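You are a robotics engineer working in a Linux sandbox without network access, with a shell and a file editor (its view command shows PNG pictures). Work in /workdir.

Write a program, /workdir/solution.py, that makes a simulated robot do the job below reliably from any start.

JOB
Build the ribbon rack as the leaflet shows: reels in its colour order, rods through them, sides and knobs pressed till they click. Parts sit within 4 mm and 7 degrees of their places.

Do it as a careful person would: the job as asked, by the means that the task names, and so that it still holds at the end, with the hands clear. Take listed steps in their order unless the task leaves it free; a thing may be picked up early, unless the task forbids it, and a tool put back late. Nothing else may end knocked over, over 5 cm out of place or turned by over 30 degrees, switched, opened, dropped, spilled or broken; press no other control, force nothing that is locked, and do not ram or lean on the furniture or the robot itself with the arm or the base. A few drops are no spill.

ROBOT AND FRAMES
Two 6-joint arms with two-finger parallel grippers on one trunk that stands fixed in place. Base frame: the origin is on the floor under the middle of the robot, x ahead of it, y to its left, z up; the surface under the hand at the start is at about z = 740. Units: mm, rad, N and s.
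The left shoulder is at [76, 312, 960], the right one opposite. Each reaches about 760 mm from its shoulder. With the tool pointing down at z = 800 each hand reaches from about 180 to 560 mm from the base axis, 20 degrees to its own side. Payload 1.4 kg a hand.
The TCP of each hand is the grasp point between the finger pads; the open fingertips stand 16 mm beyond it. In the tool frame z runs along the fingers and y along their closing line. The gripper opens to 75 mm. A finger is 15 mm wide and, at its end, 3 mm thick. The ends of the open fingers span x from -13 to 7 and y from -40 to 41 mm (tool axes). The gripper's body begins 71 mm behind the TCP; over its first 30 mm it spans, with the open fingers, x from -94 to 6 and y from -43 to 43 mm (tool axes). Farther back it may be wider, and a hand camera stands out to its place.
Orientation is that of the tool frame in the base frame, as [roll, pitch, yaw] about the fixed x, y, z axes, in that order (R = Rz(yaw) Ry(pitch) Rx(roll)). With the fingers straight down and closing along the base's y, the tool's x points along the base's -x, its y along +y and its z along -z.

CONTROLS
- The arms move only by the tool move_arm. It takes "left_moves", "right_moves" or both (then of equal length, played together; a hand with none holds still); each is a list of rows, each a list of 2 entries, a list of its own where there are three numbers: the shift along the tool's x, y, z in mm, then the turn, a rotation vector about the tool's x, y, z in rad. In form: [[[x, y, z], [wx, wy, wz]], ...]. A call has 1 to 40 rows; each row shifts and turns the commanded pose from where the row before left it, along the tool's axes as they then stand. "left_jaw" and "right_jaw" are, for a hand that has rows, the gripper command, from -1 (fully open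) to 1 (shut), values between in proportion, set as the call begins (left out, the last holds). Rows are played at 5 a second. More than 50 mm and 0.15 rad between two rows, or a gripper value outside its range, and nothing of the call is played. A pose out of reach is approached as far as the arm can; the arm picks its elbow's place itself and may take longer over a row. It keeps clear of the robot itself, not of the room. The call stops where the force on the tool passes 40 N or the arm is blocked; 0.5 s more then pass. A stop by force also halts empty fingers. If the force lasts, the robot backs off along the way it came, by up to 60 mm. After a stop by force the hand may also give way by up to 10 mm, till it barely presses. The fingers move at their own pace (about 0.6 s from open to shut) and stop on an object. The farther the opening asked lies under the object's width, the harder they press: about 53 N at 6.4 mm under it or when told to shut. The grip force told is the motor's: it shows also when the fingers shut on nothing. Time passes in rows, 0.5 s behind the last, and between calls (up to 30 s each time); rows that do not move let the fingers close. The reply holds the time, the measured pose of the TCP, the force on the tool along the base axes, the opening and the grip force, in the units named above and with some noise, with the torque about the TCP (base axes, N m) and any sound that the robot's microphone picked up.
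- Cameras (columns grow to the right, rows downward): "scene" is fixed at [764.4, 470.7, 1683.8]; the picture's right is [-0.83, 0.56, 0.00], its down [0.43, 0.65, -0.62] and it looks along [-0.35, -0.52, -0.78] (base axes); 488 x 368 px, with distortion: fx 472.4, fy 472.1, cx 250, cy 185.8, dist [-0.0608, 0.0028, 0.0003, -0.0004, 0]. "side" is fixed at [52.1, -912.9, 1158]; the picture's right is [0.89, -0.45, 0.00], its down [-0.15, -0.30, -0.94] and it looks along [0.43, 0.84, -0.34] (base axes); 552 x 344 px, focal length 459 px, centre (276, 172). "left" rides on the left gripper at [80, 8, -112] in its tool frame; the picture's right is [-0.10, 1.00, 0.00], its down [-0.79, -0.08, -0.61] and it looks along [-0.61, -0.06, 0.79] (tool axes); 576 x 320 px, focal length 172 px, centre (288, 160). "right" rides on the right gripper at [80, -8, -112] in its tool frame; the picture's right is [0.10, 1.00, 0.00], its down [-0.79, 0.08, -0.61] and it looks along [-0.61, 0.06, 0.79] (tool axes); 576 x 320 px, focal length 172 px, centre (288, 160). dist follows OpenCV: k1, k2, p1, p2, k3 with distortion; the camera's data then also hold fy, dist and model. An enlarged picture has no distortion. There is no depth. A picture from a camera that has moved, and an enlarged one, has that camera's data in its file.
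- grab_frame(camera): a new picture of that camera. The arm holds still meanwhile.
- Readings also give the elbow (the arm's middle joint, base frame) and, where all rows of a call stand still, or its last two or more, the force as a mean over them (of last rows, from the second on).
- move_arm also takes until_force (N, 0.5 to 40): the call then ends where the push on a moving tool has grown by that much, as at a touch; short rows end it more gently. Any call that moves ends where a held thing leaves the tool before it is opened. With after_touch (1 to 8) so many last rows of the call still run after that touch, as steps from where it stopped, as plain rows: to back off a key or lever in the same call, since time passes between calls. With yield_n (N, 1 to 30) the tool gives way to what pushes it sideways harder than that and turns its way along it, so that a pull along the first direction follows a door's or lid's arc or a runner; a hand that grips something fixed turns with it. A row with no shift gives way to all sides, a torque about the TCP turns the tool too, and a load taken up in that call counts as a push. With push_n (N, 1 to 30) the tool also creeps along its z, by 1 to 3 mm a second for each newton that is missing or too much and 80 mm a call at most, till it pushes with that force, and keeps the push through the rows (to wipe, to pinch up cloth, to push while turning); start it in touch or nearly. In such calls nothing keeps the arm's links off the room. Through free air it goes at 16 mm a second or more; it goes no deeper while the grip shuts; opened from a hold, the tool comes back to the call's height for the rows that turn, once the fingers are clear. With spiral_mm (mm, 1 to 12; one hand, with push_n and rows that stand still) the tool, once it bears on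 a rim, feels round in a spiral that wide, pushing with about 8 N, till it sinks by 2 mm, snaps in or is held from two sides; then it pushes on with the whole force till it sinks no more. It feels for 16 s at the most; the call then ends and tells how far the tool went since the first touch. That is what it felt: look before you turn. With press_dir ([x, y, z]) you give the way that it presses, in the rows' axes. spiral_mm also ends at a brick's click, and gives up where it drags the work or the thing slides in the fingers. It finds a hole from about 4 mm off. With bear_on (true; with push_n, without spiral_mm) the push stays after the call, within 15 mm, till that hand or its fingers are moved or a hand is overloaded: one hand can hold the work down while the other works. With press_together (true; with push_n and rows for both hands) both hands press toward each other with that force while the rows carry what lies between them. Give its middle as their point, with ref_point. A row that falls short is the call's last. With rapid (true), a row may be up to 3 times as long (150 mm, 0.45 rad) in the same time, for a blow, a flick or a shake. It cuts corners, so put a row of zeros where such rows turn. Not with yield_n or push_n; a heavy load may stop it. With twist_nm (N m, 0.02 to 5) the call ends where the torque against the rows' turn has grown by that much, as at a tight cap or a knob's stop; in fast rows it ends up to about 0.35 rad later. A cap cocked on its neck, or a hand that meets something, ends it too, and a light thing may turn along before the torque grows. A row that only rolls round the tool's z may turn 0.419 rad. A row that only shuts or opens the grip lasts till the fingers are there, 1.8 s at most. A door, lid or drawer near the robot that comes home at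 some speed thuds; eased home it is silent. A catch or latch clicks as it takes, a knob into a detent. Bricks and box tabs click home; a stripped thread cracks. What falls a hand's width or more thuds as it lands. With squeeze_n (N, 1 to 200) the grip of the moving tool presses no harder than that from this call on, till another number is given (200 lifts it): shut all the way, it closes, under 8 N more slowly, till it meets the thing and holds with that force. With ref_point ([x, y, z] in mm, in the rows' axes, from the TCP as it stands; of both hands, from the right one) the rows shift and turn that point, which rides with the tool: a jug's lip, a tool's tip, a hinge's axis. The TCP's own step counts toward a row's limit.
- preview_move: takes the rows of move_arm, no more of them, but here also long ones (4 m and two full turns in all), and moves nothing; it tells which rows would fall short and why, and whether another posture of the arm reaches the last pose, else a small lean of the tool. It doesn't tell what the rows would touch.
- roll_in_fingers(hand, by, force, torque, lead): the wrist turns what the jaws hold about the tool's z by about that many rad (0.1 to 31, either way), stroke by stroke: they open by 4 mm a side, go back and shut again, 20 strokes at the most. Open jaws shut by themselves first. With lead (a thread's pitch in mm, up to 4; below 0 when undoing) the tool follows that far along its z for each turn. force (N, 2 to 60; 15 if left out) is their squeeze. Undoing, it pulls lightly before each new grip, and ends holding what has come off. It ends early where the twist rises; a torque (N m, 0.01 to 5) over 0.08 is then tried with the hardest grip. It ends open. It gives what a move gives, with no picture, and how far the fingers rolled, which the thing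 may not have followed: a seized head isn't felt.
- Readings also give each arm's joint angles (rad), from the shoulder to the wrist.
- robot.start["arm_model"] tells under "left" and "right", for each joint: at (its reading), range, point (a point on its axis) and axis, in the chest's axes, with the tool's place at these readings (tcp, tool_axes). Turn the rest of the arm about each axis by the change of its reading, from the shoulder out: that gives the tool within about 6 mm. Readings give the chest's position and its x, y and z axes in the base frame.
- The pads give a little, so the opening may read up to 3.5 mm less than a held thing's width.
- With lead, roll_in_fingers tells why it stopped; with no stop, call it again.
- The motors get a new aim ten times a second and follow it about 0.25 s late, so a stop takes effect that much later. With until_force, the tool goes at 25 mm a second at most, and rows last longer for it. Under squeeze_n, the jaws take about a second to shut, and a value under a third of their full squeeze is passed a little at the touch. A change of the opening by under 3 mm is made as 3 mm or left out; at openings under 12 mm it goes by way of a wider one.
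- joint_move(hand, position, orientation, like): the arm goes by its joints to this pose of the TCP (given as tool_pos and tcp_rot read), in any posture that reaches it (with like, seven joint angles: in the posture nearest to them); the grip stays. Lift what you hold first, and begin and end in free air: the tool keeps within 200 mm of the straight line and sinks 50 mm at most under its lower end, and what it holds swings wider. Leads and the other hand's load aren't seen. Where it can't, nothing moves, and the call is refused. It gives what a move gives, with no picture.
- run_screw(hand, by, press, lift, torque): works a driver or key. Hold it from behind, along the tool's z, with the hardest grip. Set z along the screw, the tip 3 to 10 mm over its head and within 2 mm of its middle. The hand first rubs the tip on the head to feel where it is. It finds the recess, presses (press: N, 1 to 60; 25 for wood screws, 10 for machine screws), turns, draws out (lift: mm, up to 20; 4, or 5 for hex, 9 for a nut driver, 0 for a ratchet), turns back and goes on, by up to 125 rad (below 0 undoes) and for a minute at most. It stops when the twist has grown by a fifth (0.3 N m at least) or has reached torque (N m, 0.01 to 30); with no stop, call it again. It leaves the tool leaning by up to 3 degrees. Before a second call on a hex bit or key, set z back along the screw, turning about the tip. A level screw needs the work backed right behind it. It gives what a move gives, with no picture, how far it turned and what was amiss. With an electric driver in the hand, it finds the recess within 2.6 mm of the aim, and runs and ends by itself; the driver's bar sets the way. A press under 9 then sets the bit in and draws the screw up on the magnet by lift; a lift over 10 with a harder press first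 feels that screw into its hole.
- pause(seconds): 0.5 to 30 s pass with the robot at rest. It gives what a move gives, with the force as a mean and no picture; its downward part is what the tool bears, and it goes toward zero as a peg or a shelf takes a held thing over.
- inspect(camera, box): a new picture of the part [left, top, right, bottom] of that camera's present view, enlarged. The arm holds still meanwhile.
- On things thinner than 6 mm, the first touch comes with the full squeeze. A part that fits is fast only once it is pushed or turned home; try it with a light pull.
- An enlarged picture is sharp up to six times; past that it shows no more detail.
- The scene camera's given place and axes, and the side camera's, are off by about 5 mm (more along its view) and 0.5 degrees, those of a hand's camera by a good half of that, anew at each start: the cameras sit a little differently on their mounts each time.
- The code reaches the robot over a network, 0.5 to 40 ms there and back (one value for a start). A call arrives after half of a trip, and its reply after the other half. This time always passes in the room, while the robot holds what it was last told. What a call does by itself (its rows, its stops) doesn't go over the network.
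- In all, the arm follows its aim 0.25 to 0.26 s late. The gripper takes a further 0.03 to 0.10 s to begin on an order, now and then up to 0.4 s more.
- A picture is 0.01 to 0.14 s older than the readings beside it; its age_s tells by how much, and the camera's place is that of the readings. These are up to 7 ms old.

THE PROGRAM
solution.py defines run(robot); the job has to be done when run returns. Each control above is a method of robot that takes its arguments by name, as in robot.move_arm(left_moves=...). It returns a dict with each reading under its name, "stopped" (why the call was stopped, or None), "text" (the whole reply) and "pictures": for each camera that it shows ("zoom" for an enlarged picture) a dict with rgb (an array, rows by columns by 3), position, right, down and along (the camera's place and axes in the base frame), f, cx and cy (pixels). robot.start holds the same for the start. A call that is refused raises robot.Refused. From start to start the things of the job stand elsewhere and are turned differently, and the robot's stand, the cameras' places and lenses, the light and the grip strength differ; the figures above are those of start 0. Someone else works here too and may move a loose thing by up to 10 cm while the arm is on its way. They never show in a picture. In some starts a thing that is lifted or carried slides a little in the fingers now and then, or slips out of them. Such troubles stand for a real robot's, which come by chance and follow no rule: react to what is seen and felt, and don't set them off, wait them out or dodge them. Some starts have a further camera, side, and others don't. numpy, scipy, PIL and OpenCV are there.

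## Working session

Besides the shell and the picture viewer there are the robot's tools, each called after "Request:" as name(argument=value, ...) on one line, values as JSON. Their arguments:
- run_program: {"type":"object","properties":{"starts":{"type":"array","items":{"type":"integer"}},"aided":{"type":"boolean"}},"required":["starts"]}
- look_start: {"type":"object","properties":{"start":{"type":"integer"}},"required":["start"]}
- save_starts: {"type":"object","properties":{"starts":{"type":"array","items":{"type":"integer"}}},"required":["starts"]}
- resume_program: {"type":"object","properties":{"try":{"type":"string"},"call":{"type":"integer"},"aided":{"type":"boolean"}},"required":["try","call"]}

Start 0 reads:
t: 0.0
left_tool_pos: [246.4, 479.3, 1023.0]
left_tcp_rot: [3.133, -0.007, -3.131]
left_wrist_force: [0.3, 0.7, 0.1]
left_moment: [0.06, -0.02, 0.0]
left_opening: 75.1
left_grip_force: 0.0
left_joint angles: [-0.656, 0.089, 0.0, 1.562, 1.491, 1.583, -0.646]
left_elbow: [94.1, 326.1, 1223.0]
right_tool_pos: [277.9, -443.1, 1012.4]
right_tcp_rot: [-3.139, -0.011, 3.128]
right_wrist_force: [-0.8, -0.2, -0.7]
right_moment: [0.02, 0.01, -0.02]
right_opening: 75.1
right_grip_force: 0.1
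right_joint angles: [-0.497, 0.115, 0.0, 1.578, 1.457, 1.578, -0.483]
right_elbow: [104.0, -324.1, 1222.0]
chest position: [-0.1, -0.1, 960.2]
chest axes: [[1.0, -0.0002, 0.0], [0.0002, 1.0, 0.0], [0.0, 0.0, 1.0]]
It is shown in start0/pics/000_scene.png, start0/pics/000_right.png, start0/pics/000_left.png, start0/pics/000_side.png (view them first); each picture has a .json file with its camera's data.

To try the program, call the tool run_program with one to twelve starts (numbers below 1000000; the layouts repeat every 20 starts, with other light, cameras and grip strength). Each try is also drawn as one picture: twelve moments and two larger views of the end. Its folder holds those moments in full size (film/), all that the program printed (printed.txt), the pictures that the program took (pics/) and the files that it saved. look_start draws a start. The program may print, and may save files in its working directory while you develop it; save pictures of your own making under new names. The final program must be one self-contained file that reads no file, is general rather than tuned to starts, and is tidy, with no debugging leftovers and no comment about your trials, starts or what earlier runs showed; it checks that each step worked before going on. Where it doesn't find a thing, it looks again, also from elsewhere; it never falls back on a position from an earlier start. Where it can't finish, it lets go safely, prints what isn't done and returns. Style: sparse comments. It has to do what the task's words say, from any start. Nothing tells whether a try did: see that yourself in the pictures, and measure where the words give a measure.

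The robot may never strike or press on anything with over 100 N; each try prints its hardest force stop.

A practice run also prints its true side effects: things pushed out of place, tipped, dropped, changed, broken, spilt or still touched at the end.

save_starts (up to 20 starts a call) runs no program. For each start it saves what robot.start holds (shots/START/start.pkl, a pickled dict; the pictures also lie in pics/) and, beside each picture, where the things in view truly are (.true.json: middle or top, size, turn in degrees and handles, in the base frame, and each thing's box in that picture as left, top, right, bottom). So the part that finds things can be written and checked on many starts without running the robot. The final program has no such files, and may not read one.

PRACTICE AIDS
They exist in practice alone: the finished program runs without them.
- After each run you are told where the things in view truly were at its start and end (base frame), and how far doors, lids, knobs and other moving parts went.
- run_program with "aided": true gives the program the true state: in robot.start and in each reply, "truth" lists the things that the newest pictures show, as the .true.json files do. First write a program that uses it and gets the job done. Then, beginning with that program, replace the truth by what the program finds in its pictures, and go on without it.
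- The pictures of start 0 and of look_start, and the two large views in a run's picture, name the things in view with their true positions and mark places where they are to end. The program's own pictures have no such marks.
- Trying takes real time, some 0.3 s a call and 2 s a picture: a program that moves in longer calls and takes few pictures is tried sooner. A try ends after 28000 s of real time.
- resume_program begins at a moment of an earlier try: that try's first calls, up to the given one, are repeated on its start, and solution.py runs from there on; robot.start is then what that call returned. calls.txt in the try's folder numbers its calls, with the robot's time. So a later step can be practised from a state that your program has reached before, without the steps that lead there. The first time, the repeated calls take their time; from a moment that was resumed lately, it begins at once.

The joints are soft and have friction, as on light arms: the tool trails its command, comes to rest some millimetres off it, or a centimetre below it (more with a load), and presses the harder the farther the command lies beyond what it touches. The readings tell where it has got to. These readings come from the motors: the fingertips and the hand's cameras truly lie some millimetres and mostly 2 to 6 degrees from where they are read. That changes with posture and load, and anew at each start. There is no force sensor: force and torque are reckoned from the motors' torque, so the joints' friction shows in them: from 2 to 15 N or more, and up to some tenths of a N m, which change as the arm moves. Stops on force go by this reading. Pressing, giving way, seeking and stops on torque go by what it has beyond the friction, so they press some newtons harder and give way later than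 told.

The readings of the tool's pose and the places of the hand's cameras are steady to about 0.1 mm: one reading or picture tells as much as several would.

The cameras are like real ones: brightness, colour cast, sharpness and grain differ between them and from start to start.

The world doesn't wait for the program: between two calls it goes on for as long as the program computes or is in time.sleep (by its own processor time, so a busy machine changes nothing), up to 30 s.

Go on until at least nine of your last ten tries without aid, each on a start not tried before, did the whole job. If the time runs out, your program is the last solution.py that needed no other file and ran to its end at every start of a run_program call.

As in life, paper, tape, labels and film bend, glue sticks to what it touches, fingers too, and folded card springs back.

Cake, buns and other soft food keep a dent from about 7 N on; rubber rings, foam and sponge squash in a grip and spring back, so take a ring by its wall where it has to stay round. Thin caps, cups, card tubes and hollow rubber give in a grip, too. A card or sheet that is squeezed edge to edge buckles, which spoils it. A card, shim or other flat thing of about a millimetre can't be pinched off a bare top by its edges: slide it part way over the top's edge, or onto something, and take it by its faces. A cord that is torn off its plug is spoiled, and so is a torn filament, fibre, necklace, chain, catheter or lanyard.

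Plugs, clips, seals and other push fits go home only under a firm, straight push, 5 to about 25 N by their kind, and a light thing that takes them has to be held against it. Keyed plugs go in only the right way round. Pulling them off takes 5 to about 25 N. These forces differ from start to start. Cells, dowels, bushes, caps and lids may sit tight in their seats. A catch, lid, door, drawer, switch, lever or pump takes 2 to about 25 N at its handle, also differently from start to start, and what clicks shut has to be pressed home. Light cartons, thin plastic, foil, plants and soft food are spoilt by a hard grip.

```bash
cd /workdir; ls -laR . | head -50; nproc; free -g; python3 -c "import numpy, scipy, cv2, PIL; print(numpy.__version__, scipy.__version__, cv2.__version__, PIL.__version__)"; pip list 2>/dev/null
```

```text
.:
total 16
drwxr-xr-x  4 agent agent 4096 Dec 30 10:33 .
drwxr-xr-x 22 root  root  4096 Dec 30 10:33 ..
drwxr-xr-x  2 agent agent 4096 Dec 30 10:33 pics
drwxr-xr-x  3 agent agent 4096 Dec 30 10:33 start0

./pics:
total 8
drwxr-xr-x 2 agent agent 4096 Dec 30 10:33 .
drwxr-xr-x 4 agent agent 4096 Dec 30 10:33 ..

./start0:
total 12
drwxr-xr-x 3 agent agent 4096 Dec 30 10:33 .
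drwxr-xr-x 4 agent agent 4096 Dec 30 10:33 ..
drwxr-xr-x 2 agent agent 4096 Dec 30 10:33 pics

./start0/pics:
total 1180
drwxr-xr-x 2 agent agent   4096 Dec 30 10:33 .
drwxr-xr-x 3 agent agent   4096 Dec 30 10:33 ..
-rw-r--r-- 1 agent agent    196 Jan  1  1970 000_left.json
-rw-r--r-- 1 agent agent 265375 Jan  1  1970 000_left.png
-rw-r--r-- 1 agent agent    197 Jan  1  1970 000_right.json
-rw-r--r-- 1 agent agent 283021 Jan  1  1970 000_right.png
-rw-r--r-- 1 agent agent    273 Jan  1  1970 000_scene.json
-rw-r--r-- 1 agent agent 301488 Jan  1  1970 000_scene.png
-rw-r--r-- 1 agent agent    195 Jan  1  1970 000_side.json
-rw-r--r-- 1 agent agent 327409 Jan  1  1970 000_side.png
2
               total        used        free      shared  buff/cache   available
Mem:               3           0           3           0           0           3
Swap:              0           0           0
2.3.5 1.16.1 4.12.0 12.3.0
```

View /workdir/start0/pics/000_scene.png

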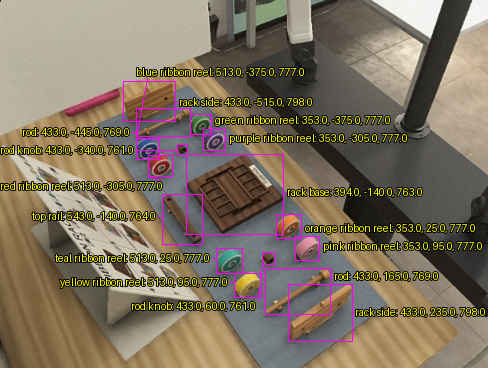

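View /workdir/start0/pics/000_right.png

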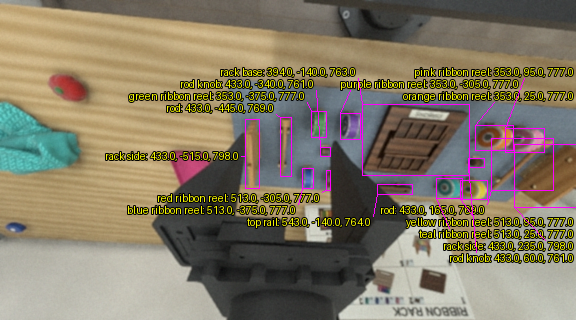

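View /workdir/start0/pics/000_left.png

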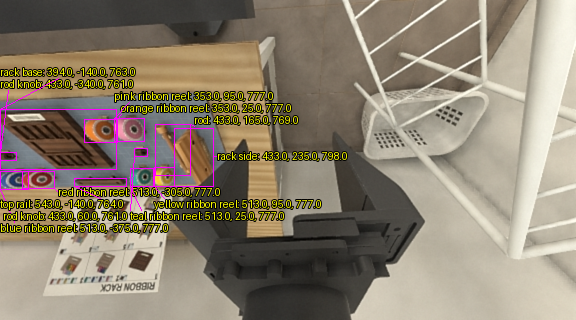

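View /workdir/start0/pics/000_side.png

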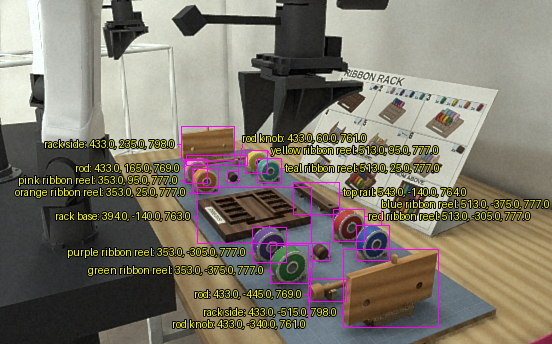

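Request:
save_starts(starts=[0,1,2,3,4,5,6,7,8,9,10,11,12,13,14,15,16,17,18,19])

```text
shots/0: start.pkl, pics/000_scene.true.json, pics/000_right.true.json, pics/000_left.true.json, pics/000_side.true.json
shots/1: start.pkl, pics/000_scene.true.json, pics/000_right.true.json, pics/000_left.true.json, pics/000_side.true.json
shots/2: start.pkl, pics/000_scene.true.json, pics/000_right.true.json, pics/000_left.true.json, pics/000_side.true.json
shots/3: start.pkl, pics/000_scene.true.json, pics/000_right.true.json, pics/000_left.true.json, pics/000_side.true.json
shots/4: start.pkl, pics/000_scene.true.json, pics/000_right.true.json, pics/000_left.true.json, pics/000_side.true.json
shots/5: start.pkl, pics/000_scene.true.json, pics/000_right.true.json, pics/000_left.true.json, pics/000_side.true.json
shots/6: start.pkl, pics/000_scene.true.json, pics/000_right.true.json, pics/000_left.true.json, pics/000_side.true.json
shots/7: start.pkl, pics/000_scene.true.json, pics/000_right.true.json, pics/000_left.true.json, pics/000_side.true.json
shots/8: start.pkl, pics/000_scene.true.json, pics/000_right.true.json, pics/000_left.true.json, pics/000_side.true.json
shots/9: start.pkl, pics/000_scene.true.json, pics/000_right.true.json, pics/000_left.true.json, pics/000_side.true.json
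shots/10: start.pkl, pics/000_scene.true.json, pics/000_right.true.json, pics/000_left.true.json, pics/000_side.true.json
shots/11: start.pkl, pics/000_scene.true.json, pics/000_right.true.json, pics/000_left.true.json, pics/000_side.true.json
shots/12: start.pkl, pics/000_scene.true.json, pics/000_right.true.json, pics/000_left.true.json, pics/000_side.true.json
shots/13: start.pkl, pics/000_scene.true.json, pics/000_right.true.json, pics/000_left.true.json, pics/000_side.true.json
shots/14: start.pkl, pics/000_scene.true.json, pics/000_right.true.json, pics/000_left.true.json, pics/000_side.true.json
shots/15: start.pkl, pics/000_scene.true.json, pics/000_right.true.json, pics/000_left.true.json, pics/000_side.true.json
shots/16: start.pkl, pics/000_scene.true.json, pics/000_right.true.json, pics/000_left.true.json, pics/000_side.true.json
shots/17: start.pkl, pics/000_scene.true.json, pics/000_right.true.json, pics/000_left.true.json, pics/000_side.true.json
shots/18: start.pkl, pics/000_scene.true.json, pics/000_right.true.json, pics/000_left.true.json, pics/000_side.true.json
shots/19: start.pkl, pics/000_scene.true.json, pics/000_right.true.json, pics/000_left.true.json, pics/000_side.true.json
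```

```bash
cd /workdir; cat start0/pics/*.json; ls -R shots | head -40
```

```text
{"position": [167.3, 486.0, 1135.6], "right": [0.0862, 0.9963, 0.0084], "down": [0.7916, -0.0736, 0.6066], "along": [0.6049, -0.0456, -0.795], "f": 171.6, "cx": 288.0, "cy": 160.0, "age_s": 0.024}{"position": [199.4, -449.8, 1124.9], "right": [-0.0843, 0.9964, -0.0021], "down": [0.7939, 0.0686, 0.6041], "along": [0.6021, 0.0493, -0.7968], "f": 171.6, "cx": 288.0, "cy": 160.0, "age_s": 0.04}{"position": [764.4, 470.7, 1683.8], "right": [-0.8309, 0.5564, 0.0], "down": [0.435, 0.6496, -0.6235], "along": [-0.347, -0.5181, -0.7818], "f": 472.4, "cx": 250.0, "cy": 185.8, "fy": 472.1, "dist": [-0.0608, 0.0028, 0.0003, -0.0004, 0], "model": "radial", "age_s": 0.081}{"position": [52.1, -912.9, 1158.0], "right": [0.8913, -0.4534, 0.0], "down": [-0.155, -0.3046, -0.9398], "along": [0.4261, 0.8376, -0.3418], "f": 458.7, "cx": 276.0, "cy": 172.0, "age_s": 0.066}shots:
0
1
10
11
12
13
14
15
16
17
18
19
2
3
4
5
6
7
8
9

shots/0:
pics
start.pkl

shots/0/pics:
000_left.json
000_left.png
000_left.true.json
000_right.json
000_right.png
000_right.true.json
000_scene.json
000_scene.png
000_scene.true.json
000_side.json
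000_side.png
000_side.true.json
```

```bash
cd /workdir; cat shots/0/pics/000_scene.true.json; echo; python3 -c "
import pickle
d=pickle.load(open('shots/0/start.pkl','rb'))
for k,v in d.items():
    if k=='pictures':
        for c,p in v.items(): print(c,{a:(b if a!='rgb' else b.shape) for a,b in p.items()})
    else: print(k,':',v)
"
```

```text
{"time_s": 0.0, "things": [{"name": "rod", "centre": [433.0, 165.0, 769.0], "size": [22.0, 22.0, 164.0], "yaw": -90.0, "tilt": 90, "foot_top_z": [755.0, 782.0], "box": [265, 268, 330, 314]}, {"name": "rod", "centre": [433.0, -445.0, 769.0], "size": [22.0, 22.0, 164.0], "yaw": -90.0, "tilt": 90, "foot_top_z": [755.0, 782.0], "box": [136, 108, 190, 136]}, {"name": "red ribbon reel", "centre": [513.0, -305.0, 777.0], "size": [54.0, 54.0, 21.0], "yaw": 180.0, "tilt": 90, "foot_top_z": [750.0, 804.0], "box": [148, 155, 172, 176]}, {"name": "orange ribbon reel", "centre": [353.0, 25.0, 777.0], "size": [54.0, 54.0, 21.0], "yaw": 180.0, "tilt": 90, "foot_top_z": [750.0, 804.0], "box": [276, 214, 301, 238]}, {"name": "yellow ribbon reel", "centre": [513.0, 95.0, 777.0], "size": [54.0, 54.0, 21.0], "yaw": 180.0, "tilt": 90, "foot_top_z": [750.0, 804.0], "box": [234, 273, 260, 297]}, {"name": "green ribbon reel", "centre": [353.0, -375.0, 777.0], "size": [54.0, 54.0, 21.0], "yaw": 180.0, "tilt": 90, "foot_top_z": [750.0, 804.0], "box": [190, 114, 211, 134]}, {"name": "teal ribbon reel", "centre": [513.0, 25.0, 777.0], "size": [54.0, 54.0, 21.0], "yaw": 180.0, "tilt": 90, "foot_top_z": [750.0, 804.0], "box": [216, 248, 242, 273]}, {"name": "blue ribbon reel", "centre": [513.0, -375.0, 777.0], "size": [54.0, 54.0, 21.0], "yaw": 180.0, "tilt": 90, "foot_top_z": [750.0, 804.0], "box": [136, 138, 159, 159]}, {"name": "purple ribbon reel", "centre":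 [353.0, -305.0, 777.0], "size": [54.0, 54.0, 21.0], "yaw": 180.0, "tilt": 90, "foot_top_z": [750.0, 804.0], "box": [203, 129, 225, 150]}, {"name": "pink ribbon reel", "centre": [353.0, 95.0, 777.0], "size": [54.0, 54.0, 21.0], "yaw": 180.0, "tilt": 90, "foot_top_z": [750.0, 804.0], "box": [295, 236, 319, 260]}, {"name": "top rail", "centre": [543.0, -140.0, 764.0], "size": [152.0, 22.0, 12.0], "yaw": -90.0, "tilt": 0, "foot_top_z": [758.0, 770.0], "box": [162, 194, 202, 244]}, {"name": "rack side", "centre": [433.0, 235.0, 798.0], "size": [12.0, 144.0, 96.0], "yaw": -90.0, "tilt": 0, "foot_top_z": [750.0, 845.0], "box": [288, 284, 352, 341]}, {"name": "rod knob", "centre": [433.0, 60.0, 761.0], "size": [22.0, 22.0, 20.0], "yaw": 0.0, "tilt": 90, "foot_top_z": [747.0, 774.0], "box": [262, 252, 274, 264]}, {"name": "rack side", "centre": [433.0, -515.0, 798.0], "size": [12.0, 144.0, 96.0], "yaw": -90.0, "tilt": 0, "foot_top_z": [750.0, 845.0], "box": [123, 81, 175, 121]}, {"name": "rod knob", "centre": [433.0, -340.0, 761.0], "size": [22.0, 22.0, 20.0], "yaw": 0.0, "tilt": 90, "foot_top_z": [747.0, 774.0], "box": [177, 144, 187, 154]}, {"name": "rack base", "centre": [394.0, -140.0, 763.0], "size": [170.0, 177.0, 26.0], "yaw": -90.0, "tilt": 0, "foot_top_z": [750.0, 776.0], "box": [186, 154, 283, 234]}]}
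stopped : None
text : t: 0.0
left_tool_pos: [246.4, 479.3, 1023.0]
left_tcp_rot: [3.133, -0.007, -3.131]
left_wrist_force: [0.3, 0.7, 0.1]
left_moment: [0.06, -0.02, 0.0]
left_opening: 75.1
left_grip_force: 0.0
left_joint angles: [-0.656, 0.089, 0.0, 1.562, 1.491, 1.583, -0.646]
left_elbow: [94.1, 326.1, 1223.0]
right_tool_pos: [277.9, -443.1, 1012.4]
right_tcp_rot: [-3.139, -0.011, 3.128]
right_wrist_force: [-0.8, -0.2, -0.7]
right_moment: [0.02, 0.01, -0.02]
right_opening: 75.1
right_grip_force: 0.1
right_joint angles: [-0.497, 0.115, 0.0, 1.578, 1.457, 1.578, -0.483]
right_elbow: [104.0, -324.1, 1222.0]
chest position: [-0.1, -0.1, 960.2]
chest axes: [[1.0, -0.0002, 0.0], [0.0002, 1.0, 0.0], [0.0, 0.0, 1.0]]
t : 0.0
left_tool_pos : [246.4, 479.3, 1023.0]
left_tcp_rot : [3.133, -0.007, -3.131]
left_wrist_force : [0.3, 0.7, 0.1]
left_moment : [0.06, -0.02, 0.0]
left_opening : 75.1
left_grip_force : 0.0
left_joint angles : [-0.656, 0.089, 0.0, 1.562, 1.491, 1.583, -0.646]
left_elbow : [94.1, 326.1, 1223.0]
right_tool_pos : [277.9, -443.1, 1012.4]
right_tcp_rot : [-3.139, -0.011, 3.128]
right_wrist_force : [-0.8, -0.2, -0.7]
right_moment : [0.02, 0.01, -0.02]
right_opening : 75.1
right_grip_force : 0.1
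right_joint angles : [-0.497, 0.115, 0.0, 1.578, 1.457, 1.578, -0.483]
right_elbow : [104.0, -324.1, 1222.0]
chest position : [-0.1, -0.1, 960.2]
chest axes : [[1.0, -0.0002, 0.0], [0.0002, 1.0, 0.0], [0.0, 0.0, 1.0]]
scene {'position': array([ 764.4,  470.7, 1683.8]), 'right': array([-0.8309,  0.5564,  0.    ]), 'down': array([ 0.435 ,  0.6496, -0.6235]), 'along': array([-0.347 , -0.5181, -0.7818]), 'f': 472.4, 'cx': 250.0, 'cy': 185.8, 'fy': 472.1, 'dist': array([-0.0608,  0.0028,  0.0003, -0.0004,  0.    ]), 'model': 'radial', 'age_s': 0.081, 'rgb': (368, 488, 3)}
right {'position': array([ 199.4, -449.8, 1124.9]), 'right': array([-0.0843,  0.9964, -0.0021]), 'down': array([0.7939, 0.0686, 0.6041]), 'along': array([ 0.6021,  0.0493, -0.7968]), 'f': 171.6, 'cx': 288.0, 'cy': 160.0, 'age_s': 0.04, 'rgb': (320, 576, 3)}
left {'position': array([ 167.3,  486. , 1135.6]), 'right': array([0.0862, 0.9963, 0.0084]), 'down': array([ 0.7916, -0.0736,  0.6066]), 'along': array([ 0.6049, -0.0456, -0.795 ]), 'f': 171.6, 'cx': 288.0, 'cy': 160.0, 'age_s': 0.024, 'rgb': (320, 576, 3)}
side {'position': array([  52.1, -912.9, 1158. ]), 'right': array([ 0.8913, -0.4534,  0.    ]), 'down': array([-0.155 , -0.3046, -0.9398]), 'along': array([ 0.4261,  0.8376, -0.3418]), 'f': 458.7, 'cx': 276.0, 'cy': 172.0, 'age_s': 0.066, 'rgb': (344, 552, 3)}
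arm_model : {'left': {'at': [-0.65624, 0.08849, 0.0, 1.56259, 1.49069, 1.58249, -0.64542], 'range': [[-2.58309, 3.01942], [-1.53589, 2.05949], [0.0, 0.0], [0.03491, 3.05433], [-1.53589, 1.53589], [0.03491, 3.10669], [-2.05949, 2.05949]], 'point': [[60.0, 300.0, -40.9], [75.9, 312.2, 0.0], [75.9, 312.2, 0.0], [94.3, 326.4, 263.0], [291.6, 478.3, 303.1], [322.9, 502.5, 229.1], [291.4, 478.7, 193.8]], 'axis': [[0.0, 0.0, -1.0], [-0.6101, 0.7923, 0.0], [0.0, 0.0, 0.0], [-0.6101, 0.7923, 0.0], [-0.6101, 0.7923, 0.0], [0.7923, 0.6101, -0.0003], [0.0073, -0.009, 0.9999]], 'slides': [False, False, False, False, False, False, False], 'tcp': [246.4, 479.4, 63.1], 'tool_axes': [[-0.9999, -0.0109, 0.0072], [-0.0108, 0.9999, 0.0091], [-0.0073, 0.009, -0.9999]]}, 'right': {'at': [-0.49777, 0.11484, 0.0, 1.57708, 1.4577, 1.57848, -0.48415], 'range': [[-2.58309, 3.01942], [-1.53589, 2.05949], [0.0, 0.0], [0.03491, 3.05433], [-1.53589, 1.53589], [0.03491, 3.10669], [-2.05949, 2.05949]], 'point': [[60.0, -300.0, -40.9], [77.6, -309.5, 0.0], [77.6, -309.5, 0.0], [104.2, -324.0, 262.3], [324.2, -443.6, 292.2], [358.4, -462.2, 217.9], [323.3, -443.4, 182.9]], 'axis': [[0.0, 0.0, 1.0], [0.4775, 0.8786, 0.0], [0.0, 0.0, 0.0], [0.4775, 0.8786, 0.0], [0.4775, 0.8786, 0.0], [-0.8786, 0.4775, 0.0081], [-0.0107, -0.0029, -0.9999]], 'slides': [False, False, False, False, False, False, False], 'tcp': [277.9, -443.2, 52.4], 'tool_axes': [[-0.9999, 0.0137, 0.0107], [0.0137, 0.9999, -0.003], [-0.0107, -0.0029, -0.9999]]}}
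```

```bash
cd /workdir; python3 -c "
import json,glob,pickle
for s in range(20):
    th={}
    d=pickle.load(open(f'shots/{s}/start.pkl','rb'))
    print('START',s,list(d['pictures'].keys()), d['left_tool_pos'], d['right_tool_pos'], d['chest position'])
    p=d['pictures']['scene']; print('  scene',p['position'],p['rgb'].shape,p['f'],p.get('model'))
    if 'side' in d['pictures']:
        p=d['pictures']['side']; print('  side',p['position'],p['rgb'].shape,p['f'],p.get('model'))
    p=d['pictures']['left']; print('  left',p['rgb'].shape,p['f'],p.get('model'))
    t=json.load(open(f'shots/{s}/pics/000_scene.true.json'))['things']
    if s<6:
      for x in t: print('   ',x['name'],x['centre'],x['size'],x['yaw'],x['tilt'],x['foot_top_z'])
    else:
      for x in t:
        if x['name']=='rack base': print('   ',len(t),x['name'],x['centre'],x['size'],x['yaw'],x['tilt'],x['foot_top_z'])
"
```

```text
START 0 ['scene', 'right', 'left', 'side'] [246.4, 479.3, 1023.0] [277.9, -443.1, 1012.4] [-0.1, -0.1, 960.2]
  scene [ 764.4  470.7 1683.8] (368, 488, 3) 472.4 radial
  side [  52.1 -912.9 1158. ] (344, 552, 3) 458.7 None
  left (320, 576, 3) 171.6 None
    rod [433.0, 165.0, 769.0] [22.0, 22.0, 164.0] -90.0 90 [755.0, 782.0]
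    rod [433.0, -445.0, 769.0] [22.0, 22.0, 164.0] -90.0 90 [755.0, 782.0]
    red ribbon reel [513.0, -305.0, 777.0] [54.0, 54.0, 21.0] 180.0 90 [750.0, 804.0]
    orange ribbon reel [353.0, 25.0, 777.0] [54.0, 54.0, 21.0] 180.0 90 [750.0, 804.0]
    yellow ribbon reel [513.0, 95.0, 777.0] [54.0, 54.0, 21.0] 180.0 90 [750.0, 804.0]
    green ribbon reel [353.0, -375.0, 777.0] [54.0, 54.0, 21.0] 180.0 90 [750.0, 804.0]
    teal ribbon reel [513.0, 25.0, 777.0] [54.0, 54.0, 21.0] 180.0 90 [750.0, 804.0]
    blue ribbon reel [513.0, -375.0, 777.0] [54.0, 54.0, 21.0] 180.0 90 [750.0, 804.0]
    purple ribbon reel [353.0, -305.0, 777.0] [54.0, 54.0, 21.0] 180.0 90 [750.0, 804.0]
    pink ribbon reel [353.0, 95.0, 777.0] [54.0, 54.0, 21.0] 180.0 90 [750.0, 804.0]
    top rail [543.0, -140.0, 764.0] [152.0, 22.0, 12.0] -90.0 0 [758.0, 770.0]
    rack side [433.0, 235.0, 798.0] [12.0, 144.0, 96.0] -90.0 0 [750.0, 845.0]
    rod knob [433.0, 60.0, 761.0] [22.0, 22.0, 20.0] 0.0 90 [747.0, 774.0]
    rack side [433.0, -515.0, 798.0] [12.0, 144.0, 96.0] -90.0 0 [750.0, 845.0]
    rod knob [433.0, -340.0, 761.0] [22.0, 22.0, 20.0] 0.0 90 [747.0, 774.0]
    rack base [394.0, -140.0, 763.0] [170.0, 177.0, 26.0] -90.0 0 [750.0, 776.0]
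START 1 ['scene', 'right', 'left', 'side'] [298.0, 155.7, 992.5] [272.6, -442.4, 966.5] [-0.1, 0.0, 960.1]
  scene [ 600.6 -645.3 1589.1] (368, 488, 3) 330.9 radial
  side [  49.1  630.3 1146.8] (344, 552, 3) 463.8 None
  left (320, 576, 3) 171.6 None
    rod [433.0, 165.0, 769.0] [22.0, 22.0, 164.0] -90.0 90 [755.0, 782.0]
    rod [433.0, -445.0, 769.0] [22.0, 22.0, 164.0] -90.0 90 [755.0, 782.0]
    red ribbon reel [513.0, -305.0, 777.0] [54.0, 54.0, 21.0] 180.0 90 [750.0, 804.0]
    orange ribbon reel [353.0, 25.0, 777.0] [54.0, 54.0, 21.0] 180.0 90 [750.0, 804.0]
    yellow ribbon reel [513.0, 95.0, 777.0] [54.0, 54.0, 21.0] 180.0 90 [750.0, 804.0]
    green ribbon reel [353.0, -375.0, 777.0] [54.0, 54.0, 21.0] 180.0 90 [750.0, 804.0]
    teal ribbon reel [513.0, 25.0, 777.0] [54.0, 54.0, 21.0] 180.0 90 [750.0, 804.0]
    blue ribbon reel [513.0, -375.0, 777.0] [54.0, 54.0, 21.0] 180.0 90 [750.0, 804.0]
    purple ribbon reel [353.0, -305.0, 777.0] [54.0, 54.0, 21.0] 180.0 90 [750.0, 804.0]
    pink ribbon reel [353.0, 95.0, 777.0] [54.0, 54.0, 21.0] 180.0 90 [750.0, 804.0]
    top rail [543.0, -140.0, 764.0] [152.0, 22.0, 12.0] -90.0 0 [758.0, 770.0]
    rack side [433.0, 235.0, 798.0] [12.0, 144.0, 96.0] -90.0 0 [750.0, 845.0]
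    rod knob [433.0, 60.0, 761.0] [22.0, 22.0, 20.0] 0.0 90 [747.0, 774.0]
    rack side [433.0, -515.0, 798.0] [12.0, 144.0, 96.0] -90.0 0 [750.0, 845.0]
    rod knob [433.0, -340.0, 761.0] [22.0, 22.0, 20.0] 0.0 90 [747.0, 774.0]
    rack base [394.0, -140.0, 763.0] [170.0, 177.0, 26.0] -90.0 0 [750.0, 776.0]
START 2 ['scene', 'right', 'left', 'side'] [261.2, 85.9, 989.5] [258.3, -469.1, 965.2] [0.0, 0.0, 959.9]
  scene [ 616.6  491.7 1892.7] (368, 488, 3) 472.4 radial
  side [ -528.9 -1441.4  1526. ] (344, 552, 3) 472.6 None
  left (320, 576, 3) 171.6 None
    rod [383.0, 115.0, 769.0] [22.0, 22.0, 164.0] -90.0 90 [755.0, 782.0]
    rod [383.0, -495.0, 769.0] [22.0, 22.0, 164.0] -90.0 90 [755.0, 782.0]
    red ribbon reel [463.0, -355.0, 777.0] [54.0, 54.0, 21.0] 180.0 90 [750.0, 804.0]
    orange ribbon reel [303.0, -25.0, 777.0] [54.0, 54.0, 21.0] 180.0 90 [750.0, 804.0]
    yellow ribbon reel [463.0, 45.0, 777.0] [54.0, 54.0, 21.0] 180.0 90 [750.0, 804.0]
    green ribbon reel [303.0, -425.0, 777.0] [54.0, 54.0, 21.0] 180.0 90 [750.0, 804.0]
    teal ribbon reel [463.0, -25.0, 777.0] [54.0, 54.0, 21.0] 180.0 90 [750.0, 804.0]
    blue ribbon reel [463.0, -425.0, 777.0] [54.0, 54.0, 21.0] 180.0 90 [750.0, 804.0]
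    purple ribbon reel [303.0, -355.0, 777.0] [54.0, 54.0, 21.0] 180.0 90 [750.0, 804.0]
    pink ribbon reel [303.0, 45.0, 777.0] [54.0, 54.0, 21.0] 180.0 90 [750.0, 804.0]
    top rail [493.0, -190.0, 764.0] [152.0, 22.0, 12.0] -90.0 0 [758.0, 770.0]
    rack side [383.0, 185.0, 798.0] [12.0, 144.0, 96.0] -90.0 0 [750.0, 845.0]
    rod knob [383.0, 10.0, 761.0] [22.0, 22.0, 20.0] 0.0 90 [747.0, 774.0]
    rack side [383.0, -565.0, 798.0] [12.0, 144.0, 96.0] -90.0 0 [750.0, 845.0]
    rod knob [383.0, -390.0, 761.0] [22.0, 22.0, 20.0] 0.0 90 [747.0, 774.0]
    rack base [344.0, -190.0, 763.0] [170.0, 177.0, 26.0] -90.0 0 [750.0, 776.0]
START 3 ['scene', 'right', 'left', 'side'] [336.7, 210.5, 968.4] [273.8, -441.9, 966.5] [-0.0, 0.0, 960.0]
  scene [ 579.3 -765.3 1489.5] (368, 488, 3) 357.8 radial
  side [ -158.9 -1184.5  1262.1] (344, 552, 3) 472.6 None
  left (320, 576, 3) 171.6 None
    rod [433.0, 165.0, 769.0] [22.0, 22.0, 164.0] -90.0 90 [755.0, 782.0]
    rod [433.0, -445.0, 769.0] [22.0, 22.0, 164.0] -90.0 90 [755.0, 782.0]
    red ribbon reel [513.0, -305.0, 777.0] [54.0, 54.0, 21.0] 180.0 90 [750.0, 804.0]
    orange ribbon reel [353.0, 25.0, 777.0] [54.0, 54.0, 21.0] 180.0 90 [750.0, 804.0]
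    yellow ribbon reel [513.0, 95.0, 777.0] [54.0, 54.0, 21.0] 180.0 90 [750.0, 804.0]
    green ribbon reel [353.0, -375.0, 777.0] [54.0, 54.0, 21.0] 180.0 90 [750.0, 804.0]
    teal ribbon reel [513.0, 25.0, 777.0] [54.0, 54.0, 21.0] 180.0 90 [750.0, 804.0]
    blue ribbon reel [513.0, -375.0, 777.0] [54.0, 54.0, 21.0] 180.0 90 [750.0, 804.0]
    purple ribbon reel [353.0, -305.0, 777.0] [54.0, 54.0, 21.0] 180.0 90 [750.0, 804.0]
    pink ribbon reel [353.0, 95.0, 777.0] [54.0, 54.0, 21.0] 180.0 90 [750.0, 804.0]
    top rail [543.0, -140.0, 764.0] [152.0, 22.0, 12.0] -90.0 0 [758.0, 770.0]
    rack side [433.0, 235.0, 798.0] [12.0, 144.0, 96.0] -90.0 0 [750.0, 845.0]
    rod knob [433.0, 60.0, 761.0] [22.0, 22.0, 20.0] 0.0 90 [747.0, 774.0]
    rack side [433.0, -515.0, 798.0] [12.0, 144.0, 96.0] -90.0 0 [750.0, 845.0]
    rod knob [433.0, -340.0, 761.0] [22.0, 22.0, 20.0] 0.0 90 [747.0, 774.0]
    rack base [394.0, -140.0, 763.0] [170.0, 177.0, 26.0] -90.0 0 [750.0, 776.0]
START 4 ['scene', 'right', 'left', 'side'] [313.5, 246.3, 968.6] [283.9, -420.5, 964.9] [0.2, 0.0, 959.9]
  scene [ 838.2 -683.7 1392.6] (368, 488, 3) 400.9 radial
  side [  -17.7 -1194.   1184.3] (344, 552, 3) 472.6 None
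  left (320, 576, 3) 171.6 None
    rod [483.0, 215.0, 769.0] [22.0, 22.0, 164.0] -90.0 90 [755.0, 782.0]
    rod [483.0, -395.0, 769.0] [22.0, 22.0, 164.0] -90.0 90 [755.0, 782.0]
    red ribbon reel [563.0, -255.0, 777.0] [54.0, 54.0, 21.0] 180.0 90 [750.0, 804.0]
    orange ribbon reel [403.0, 75.0, 777.0] [54.0, 54.0, 21.0] 180.0 90 [750.0, 804.0]
    yellow ribbon reel [563.0, 145.0, 777.0] [54.0, 54.0, 21.0] 180.0 90 [750.0, 804.0]
    green ribbon reel [403.0, -325.0, 777.0] [54.0, 54.0, 21.0] 180.0 90 [750.0, 804.0]
    teal ribbon reel [563.0, 75.0, 777.0] [54.0, 54.0, 21.0] 180.0 90 [750.0, 804.0]
    blue ribbon reel [563.0, -325.0, 777.0] [54.0, 54.0, 21.0] 180.0 90 [750.0, 804.0]
    purple ribbon reel [403.0, -255.0, 777.0] [54.0, 54.0, 21.0] 180.0 90 [750.0, 804.0]
    pink ribbon reel [403.0, 145.0, 777.0] [54.0, 54.0, 21.0] 180.0 90 [750.0, 804.0]
    top rail [601.0, -143.0, 763.0] [152.0, 22.0, 12.0] 80.0 5 [750.0, 776.0]
    rack side [483.0, 285.0, 798.0] [12.0, 144.0, 96.0] -90.0 0 [750.0, 845.0]
    rod knob [483.0, 110.0, 761.0] [22.0, 22.0, 20.0] 0.0 90 [747.0, 774.0]
    rack side [483.0, -465.0, 798.0] [12.0, 144.0, 96.0] -90.0 0 [750.0, 845.0]
    rod knob [483.0, -290.0, 761.0] [22.0, 22.0, 20.0] 0.0 90 [747.0, 774.0]
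    rack base [444.0, -90.0, 763.0] [170.0, 177.0, 26.0] -90.0 0 [750.0, 776.0]
START 5 ['scene', 'right', 'left', 'side'] [307.0, 127.8, 1009.0] [274.7, -444.7, 965.4] [-0.1, 0.0, 960.0]
  scene [ 586.5 -635.9 1604.5] (368, 488, 3) 339.8 radial
  side [   33.9 -1277.7  1178.2] (344, 552, 3) 472.6 None
  left (320, 576, 3) 171.6 None
    rod [433.0, 165.0, 769.0] [22.0, 22.0, 164.0] -90.0 90 [755.0, 782.0]
    rod [433.0, -445.0, 769.0] [22.0, 22.0, 164.0] -90.0 90 [755.0, 782.0]
    red ribbon reel [513.0, -305.0, 777.0] [54.0, 54.0, 21.0] 180.0 90 [750.0, 804.0]
    orange ribbon reel [353.0, 25.0, 777.0] [54.0, 54.0, 21.0] 180.0 90 [750.0, 804.0]
    yellow ribbon reel [513.0, 95.0, 777.0] [54.0, 54.0, 21.0] 180.0 90 [750.0, 804.0]
    green ribbon reel [353.0, -375.0, 777.0] [54.0, 54.0, 21.0] 180.0 90 [750.0, 804.0]
    teal ribbon reel [513.0, 25.0, 777.0] [54.0, 54.0, 21.0] 180.0 90 [750.0, 804.0]
    blue ribbon reel [513.0, -375.0, 777.0] [54.0, 54.0, 21.0] 180.0 90 [750.0, 804.0]
    purple ribbon reel [353.0, -305.0, 777.0] [54.0, 54.0, 21.0] 180.0 90 [750.0, 804.0]
    pink ribbon reel [353.0, 95.0, 777.0] [54.0, 54.0, 21.0] 180.0 90 [750.0, 804.0]
    top rail [543.0, -140.0, 764.0] [152.0, 22.0, 12.0] -90.0 0 [758.0, 770.0]
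    rack side [433.0, 235.0, 798.0] [12.0, 144.0, 96.0] -90.0 0 [750.0, 845.0]
    rod knob [433.0, 60.0, 761.0] [22.0, 22.0, 20.0] 0.0 90 [747.0, 774.0]
    rack side [433.0, -515.0, 798.0] [12.0, 144.0, 96.0] -90.0 0 [750.0, 845.0]
    rod knob [433.0, -340.0, 761.0] [22.0, 22.0, 20.0] 0.0 90 [747.0, 774.0]
    rack base [394.0, -140.0, 763.0] [170.0, 177.0, 26.0] -90.0 0 [750.0, 776.0]
START 6 ['scene', 'right', 'left', 'side'] [306.8, 250.4, 968.2] [285.3, -417.9, 967.2] [-0.1, 0.0, 960.0]
  scene [ 831.2 -891.1 1734.2] (368, 488, 3) 472.4 radial
  side [ 265.7 -299.6 1743.7] (344, 552, 3) 390.1 None
  left (320, 576, 3) 171.6 None
    16 rack base [444.0, -90.0, 763.0] [170.0, 177.0, 26.0] -90.0 0 [750.0, 776.0]
START 7 ['scene', 'right', 'left', 'side'] [316.0, 242.4, 1003.7] [291.5, -409.3, 965.2] [-0.1, -0.1, 960.0]
  scene [ 721.4 -551.3 1538.9] (368, 488, 3) 363.8 radial
  side [ -204.6 -1168.8  1155.9] (344, 552, 3) 472.6 None
  left (320, 576, 3) 171.6 None
    16 rack base [344.0, -90.0, 763.0] [170.0, 177.0, 26.0] -90.0 0 [750.0, 776.0]
START 8 ['scene', 'right', 'left', 'side'] [300.1, 150.7, 999.0] [272.1, -444.1, 990.7] [-0.0, 0.1, 959.8]
  scene [ 497.5  457.2 1554.5] (368, 488, 3) 414.7 radial
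  side [ -284.3 -1073.6  1289.3] (344, 552, 3) 472.6 None
  left (320, 576, 3) 171.6 None
    16 rack base [444.0, -140.0, 763.0] [170.0, 177.0, 26.0] -90.0 0 [750.0, 776.0]
START 9 ['scene', 'right', 'left', 'side'] [311.1, 127.3, 1001.3] [255.6, -466.9, 966.1] [-0.0, 0.1, 959.9]
  scene [  505.2 -1006.   1810.9] (368, 488, 3) 472.4 radial
  side [   99.  -1008.8  1090.3] (344, 552, 3) 472.6 None
  left (320, 576, 3) 171.6 None
    16 rack base [344.0, -190.0, 763.0] [170.0, 177.0, 26.0] -90.0 0 [750.0, 776.0]
START 10 ['scene', 'right', 'left', 'side'] [303.7, 136.9, 968.8] [294.9, -154.6, 1001.1] [-0.0, 0.2, 960.0]
  scene [ -87.8 -711.5 1488.9] (368, 488, 3) 414.5 radial
  side [ -165.8 -1276.7  1167.1] (344, 552, 3) 472.6 None
  left (320, 576, 3) 171.6 None
    16 rack base [344.0, -190.0, 763.0] [170.0, 177.0, 26.0] -90.0 0 [750.0, 776.0]
START 11 ['scene', 'right', 'left', 'side'] [305.5, 136.6, 968.6] [275.3, -440.5, 967.0] [-0.2, -0.1, 959.9]
  scene [ 548.2 -720.2 1527.9] (368, 488, 3) 353.9 radial
  side [ -221.9 -1190.6  1244.7] (344, 552, 3) 472.6 None
  left (320, 576, 3) 171.6 None
    16 rack base [344.0, -140.0, 763.0] [170.0, 177.0, 26.0] -90.0 0 [750.0, 776.0]
START 12 ['scene', 'right', 'left', 'side'] [292.1, 171.2, 1003.3] [272.8, -441.5, 1006.0] [-0.2, -0.2, 960.1]
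  scene [-213.2  302.2 1362.4] (368, 488, 3) 472.4 radial
  side [ -77.5 -843.5 1110.9] (344, 552, 3) 472.6 None
  left (320, 576, 3) 171.6 None
    16 rack base [394.0, -140.0, 763.0] [170.0, 177.0, 26.0] -90.0 0 [750.0, 776.0]
START 13 ['scene', 'right', 'left', 'side'] [348.1, 189.0, 969.0] [274.8, -442.7, 966.4] [0.1, -0.1, 960.1]
  scene [ 717.4 -701.3 1487. ] (368, 488, 3) 366.5 radial
  side [-987.5 1327.5 1634.7] (344, 552, 3) 472.6 None
  left (320, 576, 3) 171.6 None
    16 rack base [394.0, -140.0, 763.0] [170.0, 177.0, 26.0] -90.0 0 [750.0, 776.0]
START 14 ['scene', 'right', 'left', 'side'] [301.9, 143.7, 1025.6] [255.2, -468.5, 966.3] [0.1, 0.1, 960.1]
  scene [-118.   189.7 1569.4] (368, 488, 3) 472.4 radial
  side [ -69.6 -911.5 1195.1] (344, 552, 3) 456.8 None
  left (320, 576, 3) 171.6 None
    16 rack base [344.0, -190.0, 763.0] [170.0, 177.0, 26.0] -90.0 0 [750.0, 776.0]
START 15 ['scene', 'right', 'left', 'side'] [342.4, 200.2, 968.7] [273.2, -445.7, 964.9] [0.0, 0.1, 960.0]
  scene [ 643.8  447.8 1524.8] (368, 488, 3) 403.6 radial
  side [-150.5 -779.3 1123. ] (344, 552, 3) 472.6 None
  left (320, 576, 3) 171.6 None
    16 rack base [444.0, -140.0, 763.0] [170.0, 177.0, 26.0] -90.0 0 [750.0, 776.0]
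START 16 ['scene', 'right', 'left', 'side'] [292.2, 165.0, 1022.2] [274.9, -443.8, 1000.0] [0.0, -0.1, 960.1]
  scene [ 572.9 -688.5 1570.2] (368, 488, 3) 345.0 radial
  side [ -78.8 -839.7 1224.5] (344, 552, 3) 472.6 None
  left (320, 576, 3) 171.6 None
    16 rack base [394.0, -140.0, 763.0] [170.0, 177.0, 26.0] -90.0 0 [750.0, 776.0]
START 17 ['scene', 'right', 'left', 'side'] [303.2, 134.8, 968.7] [272.9, -443.8, 966.1] [-0.1, 0.0, 959.9]
  scene [ 304.8 -639.5 1619.4] (368, 488, 3) 354.4 radial
  side [ -292.8 -1062.3  1142.2] (344, 552, 3) 472.6 None
  left (320, 576, 3) 171.6 None
    16 rack base [494.0, -140.0, 763.0] [170.0, 177.0, 26.0] -90.0 0 [750.0, 776.0]
START 18 ['scene', 'right', 'left', 'side'] [285.4, 277.3, 967.5] [301.6, -387.9, 965.1] [0.0, -0.1, 959.9]
  scene [ 539.3 -532.9 1621.3] (368, 488, 3) 336.2 radial
  side [  129.6 -1204.1  1179.9] (344, 552, 3) 472.6 None
  left (320, 576, 3) 171.6 None
    16 rack base [394.0, -40.0, 763.0] [170.0, 177.0, 26.0] -90.0 0 [750.0, 776.0]
START 19 ['scene', 'right', 'left', 'side'] [315.2, 238.8, 1022.0] [284.6, -418.3, 965.1] [-0.1, 0.1, 959.9]
  scene [  718.3 -1043.5  1620. ] (368, 488, 3) 472.4 radial
  side [ -64.3 -789.8 1087.6] (344, 552, 3) 472.6 None
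  left (320, 576, 3) 171.6 None
    16 rack base [444.0, -90.0, 763.0] [170.0, 177.0, 26.0] -90.0 0 [750.0, 776.0]
```

```bash
cd /workdir; mkdir -p v; python3 -c "
from PIL import Image
import numpy as np
ims=[Image.open(f'shots/{s}/pics/000_scene.png').convert('RGB') for s in range(20)]
for k in range(2):
    W=Image.new('RGB',(4*500,3*380))
    for i,im in enumerate(ims[k*10:k*10+10]):
        im=im.copy(); im.thumbnail((500,380)); W.paste(im,((i%4)*500,(i//4)*380))
    W.save(f'v/scenes{k}.png')
"
```

```text
(no output)
```

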